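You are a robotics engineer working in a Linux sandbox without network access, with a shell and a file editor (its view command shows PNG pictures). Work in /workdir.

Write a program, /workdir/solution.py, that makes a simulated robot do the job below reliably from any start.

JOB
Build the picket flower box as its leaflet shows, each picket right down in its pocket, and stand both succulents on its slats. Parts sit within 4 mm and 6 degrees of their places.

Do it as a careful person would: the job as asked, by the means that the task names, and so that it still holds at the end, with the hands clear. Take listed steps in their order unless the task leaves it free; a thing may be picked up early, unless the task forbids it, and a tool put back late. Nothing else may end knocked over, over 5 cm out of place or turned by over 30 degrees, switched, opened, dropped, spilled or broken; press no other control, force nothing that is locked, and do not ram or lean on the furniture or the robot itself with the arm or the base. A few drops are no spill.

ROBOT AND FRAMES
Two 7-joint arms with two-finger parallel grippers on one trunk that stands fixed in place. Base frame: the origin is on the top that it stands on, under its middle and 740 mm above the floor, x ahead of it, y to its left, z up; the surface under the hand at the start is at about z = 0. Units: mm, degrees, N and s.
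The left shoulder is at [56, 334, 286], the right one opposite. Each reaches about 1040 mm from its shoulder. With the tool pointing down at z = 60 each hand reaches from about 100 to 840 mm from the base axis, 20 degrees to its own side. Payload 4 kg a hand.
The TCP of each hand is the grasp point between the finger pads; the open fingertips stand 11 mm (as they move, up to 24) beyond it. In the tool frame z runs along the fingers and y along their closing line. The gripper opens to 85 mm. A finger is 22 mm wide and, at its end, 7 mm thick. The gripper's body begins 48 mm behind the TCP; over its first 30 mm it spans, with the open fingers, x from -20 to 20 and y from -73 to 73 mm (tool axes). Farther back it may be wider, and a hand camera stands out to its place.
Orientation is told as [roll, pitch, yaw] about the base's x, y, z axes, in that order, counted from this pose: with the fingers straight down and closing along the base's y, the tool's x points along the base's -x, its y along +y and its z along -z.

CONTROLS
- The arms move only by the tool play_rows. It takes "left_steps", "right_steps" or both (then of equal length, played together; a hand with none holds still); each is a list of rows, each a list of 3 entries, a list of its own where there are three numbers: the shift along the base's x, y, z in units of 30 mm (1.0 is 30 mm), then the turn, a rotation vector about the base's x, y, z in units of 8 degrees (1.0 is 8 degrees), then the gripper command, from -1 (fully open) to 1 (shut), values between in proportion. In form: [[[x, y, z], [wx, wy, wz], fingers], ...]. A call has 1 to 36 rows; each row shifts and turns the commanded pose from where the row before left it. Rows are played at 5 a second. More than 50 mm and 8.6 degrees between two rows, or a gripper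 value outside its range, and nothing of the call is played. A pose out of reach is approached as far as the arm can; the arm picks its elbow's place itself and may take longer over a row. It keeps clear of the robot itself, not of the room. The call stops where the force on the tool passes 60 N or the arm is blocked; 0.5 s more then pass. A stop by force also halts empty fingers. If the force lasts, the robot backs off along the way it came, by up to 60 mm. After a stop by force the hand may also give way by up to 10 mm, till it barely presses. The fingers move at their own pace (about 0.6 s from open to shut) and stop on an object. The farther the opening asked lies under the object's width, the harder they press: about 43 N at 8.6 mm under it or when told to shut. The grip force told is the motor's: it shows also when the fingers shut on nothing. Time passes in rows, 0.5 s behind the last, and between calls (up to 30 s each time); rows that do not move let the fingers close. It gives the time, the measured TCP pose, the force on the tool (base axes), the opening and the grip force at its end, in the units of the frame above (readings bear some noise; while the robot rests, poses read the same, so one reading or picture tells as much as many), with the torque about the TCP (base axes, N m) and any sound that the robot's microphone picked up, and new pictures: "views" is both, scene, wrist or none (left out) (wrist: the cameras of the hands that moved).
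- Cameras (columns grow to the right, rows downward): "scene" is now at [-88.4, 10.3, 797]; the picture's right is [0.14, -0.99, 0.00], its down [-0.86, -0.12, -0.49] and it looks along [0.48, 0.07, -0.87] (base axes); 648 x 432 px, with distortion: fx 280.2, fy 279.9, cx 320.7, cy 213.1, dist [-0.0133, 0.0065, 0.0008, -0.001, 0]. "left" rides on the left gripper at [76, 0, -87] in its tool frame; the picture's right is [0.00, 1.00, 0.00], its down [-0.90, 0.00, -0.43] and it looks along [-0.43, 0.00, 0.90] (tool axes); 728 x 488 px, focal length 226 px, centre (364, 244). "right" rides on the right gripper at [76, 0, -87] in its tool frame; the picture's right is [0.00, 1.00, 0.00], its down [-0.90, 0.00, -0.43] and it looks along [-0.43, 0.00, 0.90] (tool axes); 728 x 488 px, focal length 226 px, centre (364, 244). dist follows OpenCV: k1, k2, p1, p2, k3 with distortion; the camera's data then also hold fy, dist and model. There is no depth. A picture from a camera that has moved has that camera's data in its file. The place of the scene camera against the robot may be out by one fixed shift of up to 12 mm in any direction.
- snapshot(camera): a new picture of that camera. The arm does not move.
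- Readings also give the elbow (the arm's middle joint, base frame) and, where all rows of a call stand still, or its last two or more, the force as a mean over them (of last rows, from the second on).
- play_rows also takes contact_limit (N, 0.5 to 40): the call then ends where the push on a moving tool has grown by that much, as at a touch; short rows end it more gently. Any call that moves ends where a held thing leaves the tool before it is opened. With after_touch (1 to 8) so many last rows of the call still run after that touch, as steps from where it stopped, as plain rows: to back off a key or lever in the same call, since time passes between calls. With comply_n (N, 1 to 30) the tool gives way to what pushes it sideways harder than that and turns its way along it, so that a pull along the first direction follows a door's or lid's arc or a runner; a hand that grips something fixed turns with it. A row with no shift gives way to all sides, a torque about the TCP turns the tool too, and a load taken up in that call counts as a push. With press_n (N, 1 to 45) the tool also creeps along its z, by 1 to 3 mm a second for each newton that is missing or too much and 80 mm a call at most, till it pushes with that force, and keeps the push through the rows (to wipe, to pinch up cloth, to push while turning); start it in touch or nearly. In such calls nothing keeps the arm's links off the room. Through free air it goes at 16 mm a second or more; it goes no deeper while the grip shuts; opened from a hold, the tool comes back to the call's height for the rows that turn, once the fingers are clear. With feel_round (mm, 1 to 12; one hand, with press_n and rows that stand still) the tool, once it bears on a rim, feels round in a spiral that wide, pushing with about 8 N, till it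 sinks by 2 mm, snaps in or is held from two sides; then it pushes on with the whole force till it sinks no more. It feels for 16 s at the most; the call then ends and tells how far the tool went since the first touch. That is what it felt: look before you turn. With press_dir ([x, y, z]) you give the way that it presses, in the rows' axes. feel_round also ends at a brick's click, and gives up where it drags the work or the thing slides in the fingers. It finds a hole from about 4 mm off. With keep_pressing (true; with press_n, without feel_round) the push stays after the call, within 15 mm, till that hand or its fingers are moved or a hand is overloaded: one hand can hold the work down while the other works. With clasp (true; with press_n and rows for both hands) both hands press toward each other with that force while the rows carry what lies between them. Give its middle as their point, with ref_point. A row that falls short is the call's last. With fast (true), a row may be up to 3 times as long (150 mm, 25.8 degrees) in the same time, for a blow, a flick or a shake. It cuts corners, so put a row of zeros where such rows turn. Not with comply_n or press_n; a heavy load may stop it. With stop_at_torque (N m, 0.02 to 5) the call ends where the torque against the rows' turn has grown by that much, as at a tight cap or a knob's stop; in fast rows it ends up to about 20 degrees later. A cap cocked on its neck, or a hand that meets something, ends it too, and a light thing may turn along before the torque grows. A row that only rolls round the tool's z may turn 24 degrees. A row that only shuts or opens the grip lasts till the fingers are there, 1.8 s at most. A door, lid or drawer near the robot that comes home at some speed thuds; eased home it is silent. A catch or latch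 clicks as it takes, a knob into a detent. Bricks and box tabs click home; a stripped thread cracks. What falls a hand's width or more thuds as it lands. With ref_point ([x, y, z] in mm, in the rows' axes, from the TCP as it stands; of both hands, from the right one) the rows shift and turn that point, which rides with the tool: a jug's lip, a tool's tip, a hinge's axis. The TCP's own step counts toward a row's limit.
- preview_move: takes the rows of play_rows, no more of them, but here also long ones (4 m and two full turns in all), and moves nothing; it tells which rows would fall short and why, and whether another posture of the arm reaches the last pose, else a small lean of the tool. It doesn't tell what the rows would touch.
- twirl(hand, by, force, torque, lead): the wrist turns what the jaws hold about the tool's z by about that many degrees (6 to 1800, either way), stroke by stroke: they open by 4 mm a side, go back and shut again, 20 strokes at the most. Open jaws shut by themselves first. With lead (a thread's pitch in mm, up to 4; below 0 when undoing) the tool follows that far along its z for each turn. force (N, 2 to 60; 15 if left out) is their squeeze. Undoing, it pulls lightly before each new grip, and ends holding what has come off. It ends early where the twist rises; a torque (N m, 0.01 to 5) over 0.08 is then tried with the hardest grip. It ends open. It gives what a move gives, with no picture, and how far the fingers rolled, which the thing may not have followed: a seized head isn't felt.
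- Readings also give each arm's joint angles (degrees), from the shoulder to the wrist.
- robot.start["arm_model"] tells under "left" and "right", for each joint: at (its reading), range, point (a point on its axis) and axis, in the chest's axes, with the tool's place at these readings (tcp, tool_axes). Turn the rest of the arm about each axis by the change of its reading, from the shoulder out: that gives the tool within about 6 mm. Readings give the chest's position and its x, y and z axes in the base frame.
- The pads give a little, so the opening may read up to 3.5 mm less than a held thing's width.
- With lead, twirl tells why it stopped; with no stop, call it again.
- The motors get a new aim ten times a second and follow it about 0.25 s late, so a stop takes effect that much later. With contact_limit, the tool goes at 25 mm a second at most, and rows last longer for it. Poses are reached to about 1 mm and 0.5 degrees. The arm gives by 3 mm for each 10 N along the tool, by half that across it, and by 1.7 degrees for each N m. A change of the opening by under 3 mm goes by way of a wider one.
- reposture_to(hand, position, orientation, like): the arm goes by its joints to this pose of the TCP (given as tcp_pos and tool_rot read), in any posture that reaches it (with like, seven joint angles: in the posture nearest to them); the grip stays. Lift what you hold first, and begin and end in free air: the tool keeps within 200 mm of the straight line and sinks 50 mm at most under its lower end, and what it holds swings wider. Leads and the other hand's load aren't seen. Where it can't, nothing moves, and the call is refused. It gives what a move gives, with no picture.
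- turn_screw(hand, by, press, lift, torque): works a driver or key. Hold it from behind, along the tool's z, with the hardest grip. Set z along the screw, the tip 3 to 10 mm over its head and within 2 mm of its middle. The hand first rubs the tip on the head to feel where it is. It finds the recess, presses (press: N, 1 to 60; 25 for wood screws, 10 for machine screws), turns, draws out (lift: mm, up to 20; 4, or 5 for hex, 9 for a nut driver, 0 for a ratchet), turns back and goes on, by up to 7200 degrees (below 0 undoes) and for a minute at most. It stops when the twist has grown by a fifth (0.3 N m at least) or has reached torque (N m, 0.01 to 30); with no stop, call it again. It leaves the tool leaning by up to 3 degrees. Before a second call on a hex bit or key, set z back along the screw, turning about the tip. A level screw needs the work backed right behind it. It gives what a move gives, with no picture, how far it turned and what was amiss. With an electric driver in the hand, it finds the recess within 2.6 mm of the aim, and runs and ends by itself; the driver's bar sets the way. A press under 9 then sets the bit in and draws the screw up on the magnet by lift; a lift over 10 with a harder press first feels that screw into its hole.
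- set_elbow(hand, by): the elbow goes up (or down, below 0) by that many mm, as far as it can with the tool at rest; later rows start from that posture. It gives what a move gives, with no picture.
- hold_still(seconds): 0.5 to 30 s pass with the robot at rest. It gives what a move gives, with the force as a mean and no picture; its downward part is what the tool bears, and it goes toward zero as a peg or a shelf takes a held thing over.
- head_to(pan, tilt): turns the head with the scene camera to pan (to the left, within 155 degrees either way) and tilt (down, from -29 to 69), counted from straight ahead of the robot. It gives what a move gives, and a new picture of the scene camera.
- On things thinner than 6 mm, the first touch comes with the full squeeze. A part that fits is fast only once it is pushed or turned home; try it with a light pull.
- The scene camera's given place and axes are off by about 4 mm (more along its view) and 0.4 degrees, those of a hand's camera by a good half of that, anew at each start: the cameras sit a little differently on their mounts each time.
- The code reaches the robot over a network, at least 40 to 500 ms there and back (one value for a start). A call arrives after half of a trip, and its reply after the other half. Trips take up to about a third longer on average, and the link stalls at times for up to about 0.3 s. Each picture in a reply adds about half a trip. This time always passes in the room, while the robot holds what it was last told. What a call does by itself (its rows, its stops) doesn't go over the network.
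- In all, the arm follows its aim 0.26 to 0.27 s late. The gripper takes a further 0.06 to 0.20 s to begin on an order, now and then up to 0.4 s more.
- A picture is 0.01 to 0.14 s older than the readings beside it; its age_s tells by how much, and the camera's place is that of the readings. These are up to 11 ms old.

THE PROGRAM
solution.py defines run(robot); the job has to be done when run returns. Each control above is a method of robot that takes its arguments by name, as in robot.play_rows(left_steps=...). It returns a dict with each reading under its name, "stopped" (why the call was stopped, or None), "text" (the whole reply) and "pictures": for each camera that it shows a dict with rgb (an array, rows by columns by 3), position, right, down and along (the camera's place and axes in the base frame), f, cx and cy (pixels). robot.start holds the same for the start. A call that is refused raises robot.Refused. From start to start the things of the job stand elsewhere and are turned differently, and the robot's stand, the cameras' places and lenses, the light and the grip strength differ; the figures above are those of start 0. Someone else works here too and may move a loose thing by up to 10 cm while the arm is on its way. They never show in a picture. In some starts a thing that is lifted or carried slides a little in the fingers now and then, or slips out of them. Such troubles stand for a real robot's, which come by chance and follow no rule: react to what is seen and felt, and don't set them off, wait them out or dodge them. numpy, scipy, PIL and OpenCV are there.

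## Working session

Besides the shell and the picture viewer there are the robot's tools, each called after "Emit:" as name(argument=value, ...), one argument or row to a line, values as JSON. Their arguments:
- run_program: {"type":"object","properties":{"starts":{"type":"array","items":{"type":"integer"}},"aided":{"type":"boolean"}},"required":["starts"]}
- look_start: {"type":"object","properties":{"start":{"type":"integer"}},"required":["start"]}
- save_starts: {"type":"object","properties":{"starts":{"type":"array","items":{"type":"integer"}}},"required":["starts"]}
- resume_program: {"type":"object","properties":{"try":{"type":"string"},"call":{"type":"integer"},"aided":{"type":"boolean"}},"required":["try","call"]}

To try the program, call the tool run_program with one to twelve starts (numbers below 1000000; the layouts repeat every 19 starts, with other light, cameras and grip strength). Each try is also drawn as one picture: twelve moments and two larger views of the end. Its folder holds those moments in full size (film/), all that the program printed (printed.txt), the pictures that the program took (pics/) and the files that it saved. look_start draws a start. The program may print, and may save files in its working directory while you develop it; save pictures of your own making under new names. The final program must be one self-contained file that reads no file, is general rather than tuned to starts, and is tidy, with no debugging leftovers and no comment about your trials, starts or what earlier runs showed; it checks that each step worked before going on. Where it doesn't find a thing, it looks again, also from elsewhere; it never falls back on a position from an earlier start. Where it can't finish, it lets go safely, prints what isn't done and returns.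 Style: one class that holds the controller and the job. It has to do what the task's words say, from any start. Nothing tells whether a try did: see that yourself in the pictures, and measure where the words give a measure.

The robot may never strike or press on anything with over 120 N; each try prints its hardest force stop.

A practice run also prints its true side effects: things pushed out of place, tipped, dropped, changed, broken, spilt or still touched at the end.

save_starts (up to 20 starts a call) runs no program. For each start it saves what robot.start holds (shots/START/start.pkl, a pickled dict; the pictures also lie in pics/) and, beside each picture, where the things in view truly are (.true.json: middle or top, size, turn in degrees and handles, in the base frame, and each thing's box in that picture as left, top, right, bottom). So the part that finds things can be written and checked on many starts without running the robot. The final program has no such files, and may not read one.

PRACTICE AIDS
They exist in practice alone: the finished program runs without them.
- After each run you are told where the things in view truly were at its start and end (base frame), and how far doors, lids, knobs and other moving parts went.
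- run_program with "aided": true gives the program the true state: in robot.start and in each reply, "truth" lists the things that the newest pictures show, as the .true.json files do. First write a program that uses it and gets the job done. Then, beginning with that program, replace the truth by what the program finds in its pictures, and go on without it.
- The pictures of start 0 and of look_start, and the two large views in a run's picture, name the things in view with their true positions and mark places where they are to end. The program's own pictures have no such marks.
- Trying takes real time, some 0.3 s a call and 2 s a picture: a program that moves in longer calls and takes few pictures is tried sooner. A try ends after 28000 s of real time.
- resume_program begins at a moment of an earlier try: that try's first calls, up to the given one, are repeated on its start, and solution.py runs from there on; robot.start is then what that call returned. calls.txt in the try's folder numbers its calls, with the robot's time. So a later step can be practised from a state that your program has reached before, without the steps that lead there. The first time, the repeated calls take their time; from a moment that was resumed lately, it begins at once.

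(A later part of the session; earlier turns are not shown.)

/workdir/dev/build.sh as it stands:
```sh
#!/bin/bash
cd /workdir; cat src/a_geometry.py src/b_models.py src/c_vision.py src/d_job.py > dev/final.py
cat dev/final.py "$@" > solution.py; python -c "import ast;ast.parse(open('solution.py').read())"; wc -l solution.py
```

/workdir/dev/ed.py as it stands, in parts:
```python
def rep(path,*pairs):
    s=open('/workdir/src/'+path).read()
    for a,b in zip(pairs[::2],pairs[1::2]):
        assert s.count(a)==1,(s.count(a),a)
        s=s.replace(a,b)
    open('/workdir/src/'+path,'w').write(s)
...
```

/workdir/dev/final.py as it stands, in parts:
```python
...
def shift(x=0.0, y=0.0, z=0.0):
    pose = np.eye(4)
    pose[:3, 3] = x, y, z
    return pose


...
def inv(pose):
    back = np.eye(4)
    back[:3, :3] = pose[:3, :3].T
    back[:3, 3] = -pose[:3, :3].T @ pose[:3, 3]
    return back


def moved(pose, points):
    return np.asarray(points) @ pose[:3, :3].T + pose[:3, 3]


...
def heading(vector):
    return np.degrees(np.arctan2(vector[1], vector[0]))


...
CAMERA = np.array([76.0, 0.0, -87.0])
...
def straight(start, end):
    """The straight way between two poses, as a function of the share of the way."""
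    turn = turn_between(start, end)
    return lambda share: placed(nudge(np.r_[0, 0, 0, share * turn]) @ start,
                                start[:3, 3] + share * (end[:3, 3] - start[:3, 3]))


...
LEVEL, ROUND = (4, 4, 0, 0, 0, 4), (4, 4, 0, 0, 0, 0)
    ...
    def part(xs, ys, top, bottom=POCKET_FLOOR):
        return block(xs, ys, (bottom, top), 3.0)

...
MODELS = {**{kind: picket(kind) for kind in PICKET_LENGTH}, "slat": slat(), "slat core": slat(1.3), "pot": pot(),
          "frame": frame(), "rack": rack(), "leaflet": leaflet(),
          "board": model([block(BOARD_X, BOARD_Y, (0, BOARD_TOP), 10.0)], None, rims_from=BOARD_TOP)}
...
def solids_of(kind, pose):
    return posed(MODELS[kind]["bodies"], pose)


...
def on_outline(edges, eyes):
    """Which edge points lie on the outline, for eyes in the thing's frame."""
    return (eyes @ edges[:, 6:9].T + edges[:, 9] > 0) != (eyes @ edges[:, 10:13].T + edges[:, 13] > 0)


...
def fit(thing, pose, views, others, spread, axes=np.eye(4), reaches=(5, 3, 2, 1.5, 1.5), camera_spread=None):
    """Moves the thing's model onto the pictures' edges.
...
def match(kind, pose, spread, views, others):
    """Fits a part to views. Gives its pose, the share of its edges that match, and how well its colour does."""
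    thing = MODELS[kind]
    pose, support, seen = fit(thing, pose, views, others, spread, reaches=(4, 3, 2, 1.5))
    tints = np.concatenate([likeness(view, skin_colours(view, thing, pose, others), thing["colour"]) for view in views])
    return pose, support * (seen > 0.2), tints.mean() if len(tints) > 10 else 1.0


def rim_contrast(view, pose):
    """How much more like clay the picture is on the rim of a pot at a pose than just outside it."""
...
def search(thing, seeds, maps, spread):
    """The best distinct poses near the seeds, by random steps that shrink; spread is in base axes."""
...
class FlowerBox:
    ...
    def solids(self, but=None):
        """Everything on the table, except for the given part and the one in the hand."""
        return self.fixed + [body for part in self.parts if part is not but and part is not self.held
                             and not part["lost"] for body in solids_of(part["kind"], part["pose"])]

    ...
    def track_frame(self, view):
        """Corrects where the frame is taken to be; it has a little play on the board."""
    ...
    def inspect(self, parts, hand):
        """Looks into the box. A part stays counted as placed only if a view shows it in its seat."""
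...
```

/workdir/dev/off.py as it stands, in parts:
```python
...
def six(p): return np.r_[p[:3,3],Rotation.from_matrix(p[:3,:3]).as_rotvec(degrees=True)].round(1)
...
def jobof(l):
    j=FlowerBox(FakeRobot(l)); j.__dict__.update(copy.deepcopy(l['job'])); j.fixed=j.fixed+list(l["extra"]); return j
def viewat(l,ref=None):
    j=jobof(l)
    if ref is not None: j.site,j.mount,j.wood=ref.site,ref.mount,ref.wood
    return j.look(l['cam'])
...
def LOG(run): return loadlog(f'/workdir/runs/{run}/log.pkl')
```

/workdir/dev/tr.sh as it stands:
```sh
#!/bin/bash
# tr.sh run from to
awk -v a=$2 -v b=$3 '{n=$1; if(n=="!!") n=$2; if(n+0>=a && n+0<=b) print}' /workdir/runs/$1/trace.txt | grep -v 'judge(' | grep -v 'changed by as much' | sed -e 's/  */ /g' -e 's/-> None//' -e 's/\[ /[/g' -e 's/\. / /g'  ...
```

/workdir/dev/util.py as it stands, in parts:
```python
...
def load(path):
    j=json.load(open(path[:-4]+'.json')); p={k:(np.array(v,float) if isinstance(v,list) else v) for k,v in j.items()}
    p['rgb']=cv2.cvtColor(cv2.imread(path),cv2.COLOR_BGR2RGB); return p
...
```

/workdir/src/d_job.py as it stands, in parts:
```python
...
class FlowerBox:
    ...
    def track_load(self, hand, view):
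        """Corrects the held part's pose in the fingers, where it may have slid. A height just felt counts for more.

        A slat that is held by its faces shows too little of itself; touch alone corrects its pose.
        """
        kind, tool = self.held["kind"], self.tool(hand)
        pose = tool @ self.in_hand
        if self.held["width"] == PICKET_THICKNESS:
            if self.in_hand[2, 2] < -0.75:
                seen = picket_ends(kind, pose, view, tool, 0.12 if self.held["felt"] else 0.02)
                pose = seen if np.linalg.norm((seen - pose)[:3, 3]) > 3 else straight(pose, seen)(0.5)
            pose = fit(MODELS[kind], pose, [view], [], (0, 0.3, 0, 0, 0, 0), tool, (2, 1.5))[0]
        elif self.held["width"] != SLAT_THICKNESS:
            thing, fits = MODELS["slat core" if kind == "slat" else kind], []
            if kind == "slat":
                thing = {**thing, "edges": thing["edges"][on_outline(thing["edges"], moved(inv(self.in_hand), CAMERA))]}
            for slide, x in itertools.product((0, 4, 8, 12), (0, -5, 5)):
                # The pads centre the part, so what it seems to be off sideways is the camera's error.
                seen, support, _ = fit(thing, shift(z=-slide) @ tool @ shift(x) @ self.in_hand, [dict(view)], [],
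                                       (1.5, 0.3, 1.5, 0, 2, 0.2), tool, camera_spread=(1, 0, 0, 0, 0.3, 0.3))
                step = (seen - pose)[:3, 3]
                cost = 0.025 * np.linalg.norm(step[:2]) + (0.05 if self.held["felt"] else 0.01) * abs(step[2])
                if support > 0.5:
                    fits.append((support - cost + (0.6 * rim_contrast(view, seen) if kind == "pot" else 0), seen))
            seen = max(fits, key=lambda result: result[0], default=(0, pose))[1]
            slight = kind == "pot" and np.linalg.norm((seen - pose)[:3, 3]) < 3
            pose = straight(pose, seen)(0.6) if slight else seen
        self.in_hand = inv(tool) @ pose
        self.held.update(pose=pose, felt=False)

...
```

```bash
cd /workdir && grep -E " calibrate\(" runs/030_start158/trace.txt | sed -e 's/  */ /g' | cut -c1-200; dev/tr.sh 030_start158 66 215 150 | grep -v "plain_ground\|spot\|travel" 
```

```text
 7 calibrate(right) -> [view1, view2, view3] [[265.9 -0.6 0. 0. 0. 0.1], [-1.2 -1.3 0.5 0.1 0.3 0.2]] cpu4
 19 calibrate(left) -> [view5, view6, view7] [[264.2 -0.1 0. 0. 0. -0.1], [-1.3 -0. 5.9 -0.1 -0.1 -0.1]] cpu4
 67 confirm(<slat [14.8 345.1 12 0 0 0.2] L>, [view13]) -> True <slat [14.1 344.9 12 0 0 0 ] L>
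 72 put(left, seat(slat [-23 0 66]), [-23 0 66 0 0 -90]) -> True cpu4
 75 track_load(left, view14)  [2.1 0.1 28.8 179.1 0 -17.5]
 75 track_frame(view14)  [263.9 -0.2 0 0 0 -0.1]
 75 lay_in(left, seat(slat [-23 0 66]), [-23 0 66 0 0 -90], 0) -> False [2.1 0.1 28.4 179.1 0 -18 ]
 76 sink( -13, 1.50, 10) -> -0.32 off [0.5 0.2] F [0.3, -0.4, 0.4] T [0.11, -0.03, -0.02]
 83 sink( -5, 1.20, 6) -> 8.10 off [-1.2 0.8] F [0.3, -0.5, -0.6] T [-0.03, -0.02, 0.0]
 87 track_load(left, view15)  [4 0.1 31 -179.2 0 17.4]
 87 track_frame(view15)  [263.8 -0.1 0 0 0 -0.1]
 87 lay_in(left, seat(slat [-23 0 66]), [-23 0 66 0 0 -90], 1) -> False [3.6 0.1 28.4 -179.1 0 18 ]
 88 sink( -13, 1.50, 10) -> -2.57 off [1 0.3] F [0.7, -0.1, -0.1] T [0.0, 0.01, -0.03]
 92 sink( -5, 1.20, 6) -> 7.90 off [-0.6 -0.1] F [-0.5, 1.0, 1.7] T [-0.2, 0.04, -0.03]
 96 track_load(left, view16)  [3.6 0.2 28 179.3 0 -16.2]
 96 track_frame(view16)  [263.8 -0.1 0 0 0 -0.1]
 96 lay_in(left, seat(slat [-23 0 66]), [-23 0 66 0 0 -90], 2) -> False [3.7 0.2 28 179.2 0 -16.6]
 97 sink( -13, 1.50, 10) -> 0.02 off [0.2 -0.4] F [0.3, -0.2, 0.3] T [0.04, 0.02, 0.01]
 103 sink( -5, 1.20, 6) -> 8.10 off [0.2 -0.8] F [-0.7, 0.0, 1.1] T [0.11, -0.01, -0.01]
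 107 track_load(left, view17)  [3.3 0.2 28.1 179.4 0 -14.7]
 107 track_frame(view17)  [263.8 -0.2 0 0 0 -0.1]
 107 lay_in(left, seat(slat [-23 0 66]), [-23 -1.2 66 0 0 -90 ], 3) -> False [3.4 0.2 28.7 179.4 0 -15.1]
 109 sink( -13, 1.50, 10) -> 0.64 off [-0.2 -0.2] F [-0.8, 0.3, 0.1] T [0.06, 0.0, -0.05]
 116 sink( -5, 1.20, 6) -> 7.70 off [-0.7 -0.1] F [-1.1, -1.4, -0.2] T [0.01, 0.0, 0.02]
 120 track_load(left, view18)  [2.9 0.3 28.3 179.5 0 -13.4]
 120 track_frame(view18)  [263.6 0 0 0 0 -0.1]
 120 lay_in(left, seat(slat [-23 0 66]), [-23 1.2 66 0 0 -90 ], 4) -> False [3.1 0.3 28.2 179.4 0 -14.4]
 121 sink( -13, 1.50, 10) -> -0.14 off [0.9 -0.9] F [0.6, 0.5, 0.3] T [-0.01, 0.0, -0.05]
 126 sink( -5, 1.20, 6) -> 8.20 off [-0.1 0.3] F [-0.2, -0.5, 0.7] T [0.07, 0.0, -0.02]
 130 track_load(left, view19)  [2.8 0.3 28.4 179.6 0.1 -12.5]
 130 track_frame(view19)  [263.6 0 0 0 0 -0.1]
 130 lay_in(left, seat(slat [-23 0 66]), [-21.8 0 66 0 0 -90 ], 5) -> False [2.9 0.3 28.5 179.5 0.1 -13.3]
 131 sink( -13, 1.50, 10) -> 0.11 off [0 -0.8] F [-0.4, -0.8, 2.0] T [0.17, 0.04, 0.02]
 135 sink( -5, 1.20, 6) -> 3.40 off [0.5 -0.7] F [0.4, 1.5, -0.4] T [0.02, -0.01, 0.02]
 138 sink( -5, 1.20, 6) -> 3.80 off [0.7 -2.7] F [-0.4, 0.4, 1.7] T [-0.15, 0.02, -0.02]
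 142 track_load(left, view20)  [2.7 0.4 28.5 179.4 0.1 -14.6]
 142 track_frame(view20)  [263.7 0 0 0 0 -0.1]
 142 lay_in(left, seat(slat [-23 0 66]), [-24.2 0 66 0 0 -90 ], 6) -> False [2.8 0.4 28.3 179.3 0.1 -15.4]
 143 sink( -13, 1.50, 10) -> -0.18 off [-0.9 0 ] F [-0.8, 0.2, 1.2] T [0.14, 0.0, 0.03]
 146 sink( -5, 1.20, 6) -> 7.99 off [0.1 0.3] F [-0.6, 0.5, 1.9] T [0.14, 0.01, 0.01]
 150 track_load(left, view21)  [2.4 0.4 28 179.5 0 -13.7]
 150 track_frame(view21)  [263.7 0 0 0 0 -0.1]
 150 lay_in(left, seat(slat [-23 0 66]), [-23 0 66 0 0 -89.1], 7) -> False [2.5 0.4 28 179.4 0 -14.7]
 151 sink( -13, 1.50, 10) -> 0.03 off [-0.4 -1.3] F [0.7, -0.4, 2.6] T [0.27, 0.0, -0.03]
 154 sink( -5, 1.20, 6) -> 8.10 off [0.2 0.7] F [0.4, 1.0, -0.5] T [-0.07, 0.02, 0.02]
 158 track_load(left, view22)  [2.2 0.5 28 179.5 0.1 -13 ]
 158 track_frame(view22)  [263.6 0 0 0 0 -0.1]
 158 lay_in(left, seat(slat [-23 0 66]), [-23 -2.4 66 0 0 -90 ], 8) -> False [2.3 0.5 28.1 179.5 0.1 -13.7]
 159 sink( -13, 1.50, 10) -> 0.13 off [-0.6 0.3] F [0.5, 0.2, 1.6] T [0.1, 0.03, -0.01]
 166 sink( -5, 1.20, 6) -> 7.91 off [-0.8 0.7] F [-0.5, -0.1, 2.7] T [0.17, 0.01, 0.02]
 170 track_load(left, view23)  [2 0.5 28.4 179.6 0 -12.4]
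 170 track_frame(view23)  [263.7 0 0 0 0 -0.1]
 170 lay_in(left, seat(slat [-23 0 66]), [-23 2.4 66 0 0 -90 ], 9) -> False [2.1 0.5 28.4 179.5 0 -13.2]
 171 sink( -13, 1.50, 10) -> 0.02 off [-0.3 0.8] F [0.6, 0.2, 0.1] T [-0.01, -0.01, 0.01]
 178 sink( -5, 1.20, 6) -> 7.51 off [0.1 -0.3] F [0.5, -0.5, -0.5] T [0.02, 0.01, 0.01]
 182 track_load(left, view24)  [1.7 0.5 28.4 179.6 0 -11.8]
 182 track_frame(view24)  [263.7 0 0 0 0 -0.1]
 182 lay_in(left, seat(slat [-23 0 66]), [-23 0 66 0 0 -90.9], 10) -> False [1.8 0.5 28.3 179.6 0 -12.6]
 184 sink( -13, 1.50, 10) -> -0.10 off [-1.1 -1.3] F [0.9, -0.7, 2.1] T [0.14, 0.04, 0.01]
 188 sink( -5, 1.20, 6) -> 3.56 off [0.7 -0.1] F [-0.4, 0.4, 1.2] T [0.0, 0.06, -0.01]
 191 sink( -5, 1.20, 6) -> 3.66 off [0.4 2.7] F [0.2, 0.7, 0.3] T [-0.04, 0.02, 0.01]
 195 track_load(left, view25)  [1.6 0.6 28.2 -179.5 0 13.5]
 195 track_frame(view25)  [263.6 0.3 0 0 0 -0.2]
 195 lay_in(left, seat(slat [-23 0 66]), [-21.8 -1.2 66 0 0 -90 ], 11) -> True [1.7 0.6 27.9 -179.4 0 14.1]
 196 sink( -13, 1.50, 10) -> -0.30 off [-0.4 0.1] F [0.6, 0.9, 1.6] T [0.15, 0.03, 0.01]
 203 sink( -5, 1.20, 6) -> 4.96 off [0.4 -0.6] F [0.0, -0.7, -0.4] T [-0.03, -0.04, 0.0]
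 206 sink( -5, 1.20, 6) -> -0.20 off [0.1 4.1] F [-0.1, -1.8, 0.1] T [0.02, 0.03, -0.07]
 207 release(left, 37.00)  
 209 inspect([<slat [-23 0 66 0 0 -90] S seated>], left)  
 212 track_frame(view26)  [264.1 0.4 0 0 0 -0.2]
 212 is_seated(<slat [-23 0 66 0 0 -90] S seated>, [view26]) -> True 
212 fill(seat(green [68.8 0 22 ]))  
 212 pick(move(left <green [161.1 204.7 12 -0.4 -0.1 90.4] S> cost 35 grip [0 0 148 0 180 0] open 30/30 to [68.8 0 22 0 0 -90 ])) -> True gap 11.7
 215 confirm(<green [161.1 204.7 12 -0.4 -0.1 90.4] S>, [view27]) -> True <green [160.7 204.7 12 -0.3 0.2 90 ] S>
```

```bash
cd /workdir && cat > dev/lbench.py <<'E'
exec(open('/workdir/dev/off.py').read())
import re,glob
num=lambda s:np.array([float(x) for x in re.findall(r'-?\d+\.?\d*',s)])
out=[]
for d in sorted(glob.glob('/workdir/runs/02[2-58]_*')+glob.glob('/workdir/runs/030_*')):
    T=[t for t in open(d+'/trace.txt').read().split('\n') if 'judge' not in t and '!!' not in t]; L=None
    for i,t in enumerate(T):
        m=re.search(r'track_load\((\w+), view(\d+)\)',t)
        if not m or i+4>=len(T): continue
        nxt=T[i+1:i+6]
        if 'lay_in' not in nxt[1] or 'sink' not in nxt[2] or 'sink' not in nxt[3]: continue
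        h=re.search(r'-> (-?[\d.]+) off \[([^\]]*)\]',nxt[3])
        tgt=num(re.search(r'\), \[([^\]]*)\]',nxt[1]).group(1))
        L=L or LOG(d.split('/')[-1]); n=int(m.group(2))
        out.append(dict(run=d.split('/')[-1],n=n,l=L[n],site=L[n+1]['job']['site'][m.group(1)],used=num(nxt[1].split('->')[1])[:6],h=float(h.group(1)),off=num(h.group(2)),tgt=tgt))
pickle.dump(out,open('/workdir/dev/lay.pkl','wb')); print(len(out))
E
python dev/lbench.py
cat > dev/lbench2.py <<'E'
exec(open('/workdir/dev/off.py').read())
S=pickle.load(open('/workdir/dev/lay.pkl','rb'))
def track(j,hand,view,cam,conv):
    tool=j.tool(hand); pose=tool@j.in_hand
    ih=j.in_hand.copy(); ih[1,3]=0
    thing=MODELS['slat core']; thing={**thing,"edges":thing["edges"][on_outline(thing["edges"],moved(inv(ih),CAMERA))]}
    fits=[]
    for slide,x in itertools.product((0,4,8,12),(0,-5,5)):
        tr=dict(view)
        seen,support,_=fit(thing,shift(z=-slide)@tool@shift(x)@ih,[tr],[],(1.5,0.3,1.5,0,2,0.2),tool,camera_spread=cam)
        step=(seen-pose)[:3,3]
        cost=0.025*np.linalg.norm(step[:2])+(0.05 if j.held['felt'] else 0.01)*abs(step[2])
        if support>0.5: fits.append((support-cost,seen,view['pose']@inv(tr['pose'])@seen))
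    b=max(fits,key=lambda r:r[0],default=(0,pose,pose))
    return inv(tool)@b[1],inv(tool)@b[2]
R=[]
for s in S:
    l=s['l']; j=jobof(l); v=viewat(l); hand=l['cam']; tool=j.tool(hand)
    a,b=track(j,hand,v,(1,0,0,0,0.3,0.3),True)
    parts=[body for p in j.parts if not p['lost'] for body in solids_of(p['kind'],p['pose'] if p is not j.held else tool@a)]
    fr,sup,seen=fit(MODELS['frame'],np.eye(4),[v],parts,(1.5,1.5,0,0,0,0.5),reaches=(2.5,1.5,1.5,1.5))
    d=inv(s['site'])@j.site[hand]@fr   # apparent frame in the coordinates used
    seatx=23*np.sign(s['tgt'][0]); seat_=moved(d,(seatx,0,66))
    at=s['tgt'][:2]+s['off']
    row=[s['h'],at[0]-seatx,at[1]]
    for ih in (a,b):
        p=at+(tool[:3,:3]@(ih[:3,3]-s['used'][:3]))[:2]
        row+=[p[0]-seat_[0]]
    row+=[b[1,3]-a[1,3],seat_[0]-seatx,sup,heading((tool@b)[:3,0])-heading((tool@a)[:3,0]),six(d)[5]]
    R.append(row); s['row']=row
    if s['h']>2: print(s['run'],s['n'],np.array(row))
R=np.array(R); pickle.dump(R,open('/workdir/dev/layR.pkl','wb'))
for name,m in (('in',R[:,0]<2),('one',(R[:,0]>=2)&(R[:,0]<6)),('rim',R[:,0]>=6)):
    print(name,m.sum(),'mean',R[m].mean(0),'rms',np.sqrt((R[m]**2).mean(0)))
E
time python dev/lbench2.py | tail -100
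```

```text
238
024_start117 15 [ 3.65  0.3  -0.5  -0.06  0.84 -0.9   0.02  0.87  0.05 -0.  ]
024_start118 11 [ 4.41  0.5  -0.2  -0.05  0.55  0.61  0.1   0.86 -0.06  0.  ]
024_start119 14 [ 3.55  0.4  -1.1   0.28  0.45 -0.18  0.04  0.87  0.06  0.  ]
024_start120 11 [ 4.2   0.    1.6  -0.01  0.71  0.71 -0.27  0.91  0.09 -0.  ]
024_start120 19 [ 3.5   0.2   0.8   0.23  0.66  0.43 -0.11  0.91  0.12  0.  ]
024_start121 33 [ 8.1   0.9  -0.7   0.98  1.16 -0.17 -0.17  0.9   0.1   0.1 ]
024_start121 37 [ 3.57  0.3  -0.3   0.38  0.27  0.1   0.02  0.98 -0.01  0.  ]
024_start122 14 [ 8.33  0.6  -0.5   0.92  0.54  0.39 -0.15  0.95  0.    0.  ]
024_start123 14 [ 4.07  0.    0.4  -0.04  0.25  0.29 -0.15  0.86  0.02 -0.  ]
024_start124 14 [ 5.97 -0.1  -0.3  -0.17  0.13 -0.3  -0.12  0.89 -0.08  0.  ]
024_start125 11 [ 3.6  -1.    0.5  -1.32 -0.5  -0.82 -0.12  0.93  0.02  0.  ]
024_start127 14 [ 8.    0.3   0.3   0.    0.87 -0.87 -0.24  0.83 -0.    0.  ]
024_start127 15 [ 4.06  0.   -0.4  -0.71  0.22 -0.93 -0.12  0.83 -0.    0.  ]
025_start129 11 [ 8.    0.5   0.3   0.38  1.75 -1.37  0.1   0.98 -0.04 -0.  ]
025_start129 12 [ 3.71 -0.8  -0.   -0.75  0.1  -0.85 -0.1   0.96 -0.07  0.  ]
025_start129 13 [ 8.4   0.3   0.7   0.03  1.13 -1.1   0.13  0.95 -0.12  0.  ]
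025_start129 14 [ 7.9   0.1  -1.3  -0.19  0.82 -1.02  0.15  0.97 -0.1  -0.  ]
025_start129 15 [ 8.11  0.5   1.6   0.2   1.26 -1.06  0.06  0.96 -0.1  -0.  ]
025_start135 11 [ 7.9   0.5   0.7   0.65  1.1   0.45 -0.11  0.95 -0.04 -0.  ]
025_start135 12 [ 4.63  0.9  -0.8   0.84  1.24  0.4  -0.01  0.93  0.03 -0.  ]
025_start135 13 [ 3.88 -0.2   0.7  -0.27 -0.    0.27 -0.01  0.92 -0.01  0.  ]
025_start135 20 [ 4.11 -0.2   0.3  -0.33 -1.14 -0.81  0.08  0.92 -0.08 -0.  ]
025_start136 21 [ 4.44  0.   -0.4  -0.14  1.12 -1.26  0.11  0.87 -0.19 -0.  ]
025_start139 14 [ 3.68  0.4  -0.1   0.43 -0.43  0.86 -0.08  0.99  0.15 -0.  ]
025_start145 14 [ 3.47 -0.6   0.7  -0.52 -0.32  0.2  -0.07  0.84  0.07 -0.1 ]
025_start147 11 [ 7.7  -0.2   0.8  -0.41  0.95  1.36  0.18  0.86  0.16  0.  ]
028_start129 11 [ 7.8  -0.1  -0.3  -0.08  1.35  1.43 -0.02  0.94  0.02  0.  ]
028_start129 12 [ 3.89 -0.4  -0.2  -0.5   0.79  1.3  -0.01  0.94  0.04 -0.  ]
028_start129 13 [ 7.99  0.3   1.3   0.13  1.54  1.41  0.05  0.95  0.21 -0.  ]
028_start129 14 [ 8.    0.2   1.9  -0.06  1.41  1.46  0.05  0.95 -0.   -0.  ]
028_start129 15 [ 7.69  0.   -1.4  -0.33  0.86  1.19  0.01  0.95  0.03 -0.  ]
028_start129 16 [ 8.2  -1.1   0.1  -1.37 -0.04  1.33 -0.04  0.94  0.04 -0.  ]
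028_start129 17 [ 8.    1.6  -1.    1.17  2.31  1.14  0.01  0.95  0.04  0.  ]
028_start129 18 [ 4.11 -0.6  -0.4  -1.18  0.19  1.37  0.06  0.96  0.06 -0.  ]
028_start129 19 [ 4.2  -0.4   3.3  -1.03 -0.08  0.95  0.08  0.87  0.12  0.1 ]
028_start129 22 [ 8.1   0.1  -0.6   0.06  0.9   0.84 -0.    0.91  0.04 -0.  ]
028_start129 23 [8.31 0.2  0.   0.13 1.25 1.12 0.05 0.88 0.05 0.  ]
028_start129 24 [ 8.49  0.   -0.4  -0.16  1.16  1.32  0.05  0.96  0.01 -0.  ]
028_start129 25 [ 8.21  0.3  -1.4   0.16  1.2   1.04 -0.08  0.93 -0.01  0.  ]
028_start129 26 [ 3.49  0.    0.5  -0.33  0.86  1.19  0.02  0.93  0.02 -0.  ]
028_start129 27 [8.19 1.2  0.3  0.72 1.2  0.49 0.1  0.94 0.11 0.  ]
028_start129 28 [ 3.78 -0.6   0.1  -0.98 -0.26  0.72  0.02  0.9   0.14 -0.  ]
028_start136 11 [ 3.98 -0.1   0.    0.11  0.02 -0.09 -0.2   0.96 -0.16 -0.  ]
028_start136 12 [ 8.3  -0.3   0.5  -0.25 -0.82 -0.57 -0.08  0.98 -0.03  0.  ]
028_start136 16 [ 3.62 -0.3  -0.1  -0.17  0.33 -0.5  -0.1   0.87 -0.08 -0.  ]
028_start136 17 [ 4.18 -0.1   0.5  -0.11  0.48 -0.59  0.03  0.77 -0.21 -0.  ]
028_start136 18 [ 4.47  0.3  -0.4   0.28  0.76 -0.48 -0.04  0.81 -0.01 -0.  ]
028_start143 14 [ 3.78  0.1  -0.2  -0.15  0.55 -0.7   0.22  0.81  0.12 -0.1 ]
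028_start143 15 [ 4.37 -0.4   0.   -0.53 -0.14 -0.38  0.06  0.85  0.02 -0.  ]
028_start144 19 [ 3.11  0.6  -1.    0.68  1.17 -0.5  -0.05  0.94 -0.07 -0.  ]
028_start146 14 [ 4.21 -0.2   0.   -0.16 -0.32  0.16 -0.04  0.96  0.14 -0.  ]
028_start147 11 [ 7.4  -0.2   0.2  -0.28  0.86  1.14  0.06  0.85  0.01  0.  ]
028_start147 12 [ 4.21 -0.3   0.   -0.47  0.73  1.2   0.14  0.89  0.11  0.  ]
028_start147 13 [ 7.8   0.6   0.1   0.49  1.49  1.   -0.03  0.87  0.11 -0.1 ]
028_start147 14 [ 8.01  0.7   1.4   0.62  1.75  1.13 -0.04  0.87  0.1  -0.  ]
028_start147 15 [ 7.61  0.5  -1.    0.11  1.52  1.41  0.17  0.86  0.11  0.  ]
028_start148 11 [ 3.9   0.   -0.4  -0.34  1.07  1.4   0.3   0.93  0.35  0.3 ]
028_start148 12 [ 7.5   0.5  -0.1   0.43  2.06  1.63 -0.03  0.89  0.11 -0.  ]
028_start148 13 [ 4.3   0.    0.2  -0.19  1.14  1.33  0.09  0.93 -0.04 -0.  ]
028_start148 14 [ 8.1   0.4   1.5   0.21  1.46  1.24 -0.03  0.92  0.06 -0.1 ]
028_start148 15 [ 4.51  0.1  -0.8  -0.29  1.01  1.31  0.09  0.94  0.01 -0.  ]
028_start150 16 [ 3.97  0.6  -0.7   0.53 -0.2   0.74  0.02  0.94  0.04 -0.  ]
028_start150 23 [ 8.    0.5   0.    0.69 -0.25  0.94 -0.15  0.97  0.01  0.  ]
028_start150 24 [ 7.8  -0.5   0.5  -0.42 -0.94  0.52  0.02  0.96  0.23 -0.  ]
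028_start150 25 [ 4.19  0.3  -0.2   0.33 -0.57  0.91  0.01  0.95  0.06  0.  ]
028_start150 26 [ 8.   -0.3  -1.5  -0.18 -0.76  0.58 -0.05  0.97  0.09 -0.  ]
028_start151 11 [ 8.    0.6   0.1   0.31  1.36  1.06  0.26  0.86  0.07 -0.  ]
028_start151 12 [ 3.9   0.    0.3  -0.06  0.8   0.86  0.01  0.84  0.09 -0.  ]
028_start151 13 [ 4.1  -0.5  -1.7  -0.82  0.27  1.09  0.19  0.84  0.03  0.  ]
028_start151 16 [ 3.68  0.   -0.7  -0.01 -0.17  0.16  0.    0.96  0.07 -0.  ]
030_start152 17 [ 3.55 -0.1  -0.3   0.1   0.74 -0.64 -0.15  0.96  0.01 -0.  ]
030_start153 14 [ 7.2  -0.1   0.8  -0.16 -0.23 -0.06  0.08  0.95 -0.15 -0.  ]
030_start154 11 [ 4.07  0.1  -0.   -0.06  0.92  0.98  0.13  0.94 -0.02  0.  ]
030_start154 12 [ 3.21  0.   -0.7  -0.12  0.77  0.89  0.08  0.96  0.09 -0.1 ]
030_start154 13 [ 3.79  0.3   0.1   0.12  1.03  0.91  0.04  0.97  0.05 -0.  ]
030_start154 14 [ 3.33 -0.5   1.4  -0.51  0.19  0.7  -0.15  0.93  0.12  0.  ]
030_start155 11 [ 3.71  0.5   0.2   0.52  1.13  0.61  0.02  0.93  0.05 -0.  ]
030_start155 14 [ 3.98  0.5  -0.9   0.52  0.29  0.22 -0.03  0.89  0.03 -0.1 ]
030_start155 15 [ 3.69 -0.4  -0.4  -0.39 -0.47  0.08 -0.01  0.88  0.07 -0.1 ]
030_start156 14 [ 6.89  0.8  -1.1   0.88  1.21 -0.33 -0.05  0.96  0.02  0.  ]
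030_start156 15 [ 7.9  -1.3  -1.3  -1.45 -0.66 -0.79  0.11  0.94  0.03  0.  ]
030_start156 16 [ 4.06 -0.4   0.3  -0.49  0.17 -0.65  0.04  0.95 -0.    0.  ]
030_start157 19 [ 4.14  0.3  -0.3   0.48  0.84 -0.36 -0.15  0.98 -0.01 -0.  ]
030_start158 14 [ 8.1  -1.2   0.8  -1.01 -1.83  0.82 -0.14  0.93  0.03 -0.  ]
030_start158 15 [ 7.9  -0.6  -0.1  -0.45 -1.52  1.08 -0.11  0.93  0.18 -0.  ]
030_start158 16 [ 8.1   0.2  -0.8   0.31 -0.65  0.97  0.02  0.95  0.03 -0.  ]
030_start158 17 [ 7.7  -0.7  -1.3  -0.55 -1.63  1.08 -0.02  0.95  0.1  -0.  ]
030_start158 18 [ 8.2  -0.1   1.5   0.21 -1.08  1.29 -0.1   0.95  0.07 -0.  ]
030_start158 19 [ 3.4   1.7  -0.7   1.94  1.02  0.92 -0.    0.95  0.05 -0.  ]
030_start158 20 [ 7.99 -1.1   0.3  -0.81 -1.9   1.09  0.06  0.95  0.12  0.  ]
030_start158 21 [ 8.1   0.2   0.7   0.57 -0.41  0.98 -0.03  0.95  0.1  -0.  ]
030_start158 22 [ 7.91 -0.8  -1.7  -0.3  -1.34  1.04 -0.07  0.94  0.06  0.  ]
030_start158 23 [ 7.51  0.1   2.1   0.45 -0.62  1.07  0.09  0.94  0.12  0.  ]
030_start158 24 [ 3.56  0.7  -0.1   1.14 -0.05  1.19 -0.01  0.93  0.1  -0.  ]
030_start158 25 [ 4.96  1.6  -1.8   2.16  1.06  1.1  -0.03  0.96  0.11 -0.  ]
030_start161 11 [ 8.   -1.6  -0.9  -1.52 -2.01 -0.49 -0.1   0.9  -0.06 -0.  ]
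030_start163 11 [ 3.55  0.6  -0.3   0.64  0.49  0.16 -0.05  0.94  0.05 -0.  ]
in 103 mean [ 0.02 -0.1  -0.02 -0.1   0.08  0.13 -0.03  0.91 -0.   -0.  ] rms [0.21 0.49 0.54 0.65 0.53 0.63 0.11 0.91 0.08 0.03]
one 80 mean [ 3.92  0.06 -0.08  0.07  0.28  0.3  -0.02  0.9   0.03 -0.  ] rms [3.94 0.5  0.72 0.68 0.62 0.73 0.11 0.91 0.09 0.05]
rim 55 mean [ 7.93  0.11 -0.01  0.07  0.4   0.49 -0.    0.93  0.03 -0.  ] rms [7.94 0.65 0.95 0.58 1.19 0.96 0.11 0.93 0.09 0.02]
real	0m43.414s
user	0m43.208s
sys	0m0.336s
```

```bash
cd /workdir && cat > dev/pbench3.py <<'E'
exec(open('/workdir/dev/off.py').read())
import re,glob
num=lambda s:np.array([float(x) for x in re.findall(r'-?\d+\.?\d*',s)])
def track(j,hand,view):
    tool=j.tool(hand); pose=tool@j.in_hand; thing=MODELS['pot']; res=[]
    fits=[]
    for slide,x in itertools.product((0,4,8,12),(0,-5,5)):
        tr=dict(view)
        seen,support,_=fit(thing,shift(z=-slide)@tool@shift(x)@j.in_hand,[tr],[],(1.5,0.3,1.5,0,2,0.2),tool,camera_spread=(1,0,0,0,0.3,0.3))
        fits.append((support,seen,view['pose']@inv(tr['pose'])@seen))
    for k in (1,2):
        c=[]
        for f in fits:
            step=(f[k]-pose)[:3,3]
            cost=0.025*np.linalg.norm(step[:2])+(0.05 if j.held['felt'] else 0.01)*abs(step[2])
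            if f[0]>0.5: c.append((f[0]-cost+0.6*rim_contrast(view,f[k]),f[k]))
        seen=max(c,key=lambda r:r[0],default=(0,pose))[1]
        res.append(inv(tool)@(straight(pose,seen)(0.6) if np.linalg.norm((seen-pose)[:3,3])<3 else seen))
    return res
R=[]
for d in sorted(glob.glob('/workdir/runs/028_*')+glob.glob('/workdir/runs/030_*')+glob.glob('/workdir/runs/025_*')):
    T=[t for t in open(d+'/trace.txt').read().split('\n') if 'judge' not in t and '!!' not in t]; L=None
    for i,t in enumerate(T):
        m=re.search(r'track_load\((\w+), view(\d+)\)',t)
        if not m or i+8>=len(T): continue
        nxt=T[i+1:i+9]
        if 'sink' not in nxt[1] or 'release' not in nxt[2] or 'inspect([<pot' not in nxt[3]: continue
        L=L or LOG(d.split('/')[-1]); n=int(m.group(2)); l=L[n]; j=jobof(l); hand=l['cam']; tool=j.tool(hand)
        used=num(t.split('->')[1].replace('None',''))[:3]
        off=num(re.search(r'off \[([^\]]*)\]',nxt[1]).group(1))
        a,b=track(j,hand,viewat(l))
        l2=L[n+1]; j2=jobof(l2); v2=viewat(l2); part=[p for p in j2.parts if p['kind']=='pot' and p['seat'] and np.linalg.norm((p['pose']-tool)[:2,3])<45][0]
        j2.track_frame(v2); j2.track_frame(v2)
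        seen=match('pot',part['pose'],ROUND,[v2],j2.solids(part))[0]
        got=(seen-part['pose'])[:2,3]
        e=[(tool[:3,:3].T@np.r_[got-off-(tool[:3,:3]@(ih[:3,3]-used))[:2],0])[:2] for ih in (a,b)]
        R.append(np.r_[got,e[0],e[1]])
R=np.array(R); print(len(R),'rms',np.sqrt((R**2).mean(0)),'max',np.abs(R).max(0))
E
time python dev/pbench3.py
```

```text
79 rms [0.83 0.93 0.87 0.93 0.91 0.91] max [1.94 2.1  3.98 4.33 3.98 4.13]
real	0m37.610s
user	0m37.291s
sys	0m0.393s
```

```bash
cd /workdir && python - <<'E'
exec(open('dev/ed.py').read())
rep('d_job.py','''                # The pads centre the part, so what it seems to be off sideways is the camera's error.
                seen, support, _ = fit(thing, shift(z=-slide) @ tool @ shift(x) @ self.in_hand, [dict(view)], [],
                                       (1.5, 0.3, 1.5, 0, 2, 0.2), tool, camera_spread=(1, 0, 0, 0, 0.3, 0.3))
''','''                # The camera's sideways error is fitted too, and then left in: the frame is seen with it as well.
                mended = dict(view)
                seen, support, _ = fit(thing, shift(z=-slide) @ tool @ shift(x) @ self.in_hand, [mended], [],
                                       (1.5, 0.3, 1.5, 0, 2, 0.2), tool, camera_spread=(1, 0, 0, 0, 0.3, 0.3))
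                seen = view["pose"] @ inv(mended["pose"]) @ seen
''')
E
python - <<'E'
exec(open('/workdir/dev/off.py').read())
for r in ('028_start129','030_start158'):
    L=LOG(r)
    for i in range(8,15): print(r,i,L[i]['call'],L[i]['cam'],bool(L[i]['job']['held']))
E
python dev/mkresume.py 030_start158 12 'job.fill(job.seats[1]); job.park()' && dev/build.sh dev/tail.py dev/res.py
```

```text
028_start129 8 33 left False
028_start129 9 37 scene False
028_start129 10 41 right False
028_start129 11 48 right True
028_start129 12 57 right True
028_start129 13 70 right True
028_start129 14 82 right True
030_start158 8 34 left False
030_start158 9 38 scene False
030_start158 10 42 right False
030_start158 11 48 right True
030_start158 12 62 right False
030_start158 13 67 left False
030_start158 14 75 left True
call 62
1974 solution.py
```

Emit:
resume_program(
  try="030_start158",
  call=62,
)

```text
start 158: the program ran to its end; ended at 264 s after 30 calls; force stops 0; side effects: none; picture: runs/031_start158/film.png
truly, at the start (base frame, mm): pot slat middle [280.0, 345.0, 19.0], turned 0.0 degrees; potted succulent middle [195.0, -346.0, 48.0], turned 91.0 degrees; pot slat middle [280.0, 285.0, 19.0], turned 0.0 degrees; potted succulent middle [392.0, -303.0, 48.0], turned -151.0 degrees; tall green picket middle [426.0, 205.0, 97.0], turned -90.0 degrees; tall green picket middle [426.0, -205.0, 97.0], turned -90.0 degrees; bare pine picket middle [368.0, 205.0, 83.0], turned -90.0 degrees; bare pine picket middle [368.0, -205.0, 83.0], turned -90.0 degrees; bare pine picket middle [252.0, 205.0, 83.0], turned -90.0 degrees; bare pine picket middle [310.0, -205.0, 83.0], turned -90.0 degrees; short white picket middle [194.0, 205.0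, 70.0], turned -90.0 degrees; short white picket middle [310.0, 205.0, 70.0], turned -90.0 degrees; short white picket middle [194.0, -205.0, 70.0], turned -90.0 degrees; short white picket middle [252.0, -205.0, 70.0], turned -90.0 degrees; flower box leaflet middle [591.0, -27.0, 133.0], turned -87.0 degrees; flower box frame middle [265.0, 0.0, 43.0], turned -90.0 degrees
truly, at the end (base frame, mm): pot slat middle [242.0, 0.0, 73.0], turned -90.0 degrees; potted succulent middle [195.0, -346.0, 48.0], turned 91.0 degrees; pot slat middle [289.0, -1.0, 73.0], turned 90.0 degrees; potted succulent middle [392.0, -303.0, 48.0], turned -151.0 degrees; tall green picket middle [426.0, 205.0, 97.0], turned -90.0 degrees; tall green picket middle [426.0, -205.0, 97.0], turned -90.0 degrees; bare pine picket middle [368.0, 205.0, 83.0], turned -90.0 degrees; bare pine picket middle [368.0, -205.0, 83.0], turned -90.0 degrees; bare pine picket middle [252.0, 205.0, 83.0], turned -90.0 degrees; bare pine picket middle [310.0, -205.0, 83.0], turned -90.0 degrees; short white picket middle [194.0, 205.0, 70.0], turned -90.0 degrees; short white picket middle [310.0, 205.0, 70.0], turned -90.0 degrees; short white picket middle [194.0, -205.0, 70.0], turned -90.0 degrees; short white picket middle [252.0, -205.0, 70.0], turned -90.0 degrees

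calls 30 clock 263.0 probes 1
```

```bash
cd /workdir && rm -rf dev/src_v4 && cp -r src dev/src_v4 && diff -r src dev/src_v3; dev/build.sh dev/tail.py
```

```text
diff -r src/d_job.py dev/src_v3/d_job.py
322,324c322,323
<                 # The camera's sideways error is fitted too, and then left in: the frame is seen with it as well.
<                 mended = dict(view)
<                 seen, support, _ = fit(thing, shift(z=-slide) @ tool @ shift(x) @ self.in_hand, [mended], [],
---
>                 # The pads centre the part, so what it seems to be off sideways is the camera's error.
>                 seen, support, _ = fit(thing, shift(z=-slide) @ tool @ shift(x) @ self.in_hand, [dict(view)], [],
326d324
<                 seen = view["pose"] @ inv(mended["pose"]) @ seen
1968 solution.py
```

```bash
cd /workdir && dev/build.sh && grep -nE "open\(|pickle|truth|DEV" solution.py; awk 'length>120' solution.py | wc -l; python -m pyflakes solution.py 2>/dev/null | head; sed -n 1,30p solution.py; md5sum solution.py
```

```text
1891 solution.py
0
"""Builds the picket flower box and stands the two succulents on its slats.

Every part has a solid model. Its pose is found by matching the model's edges to the pictures;
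grips and routes are chosen by testing them against the same models and the arms' joint ranges.
Lengths are in mm and angles in degrees; a pose is a 4 x 4 matrix.
"""
import contextlib
import functools
import itertools

import cv2
import numpy as np
from scipy.ndimage import gaussian_filter1d
from scipy.spatial import ConvexHull
from scipy.spatial.transform import Rotation

UP = np.array([0.0, 0.0, 1.0])


# ---------------------------------------------------------------- poses and solids

def spin(axis, degrees):
    """Pose that turns about the x, y or z axis."""
    c, s = np.cos(np.radians(degrees)), np.sin(np.radians(degrees))
    i, j = {"x": (1, 2), "y": (2, 0), "z": (0, 1)}[axis]
    pose = np.eye(4)
    pose[i, i], pose[i, j], pose[j, i], pose[j, j] = c, -s, s, c
    return pose


6d5cc81792f5e1dc23d394904519b1df  solution.py
```

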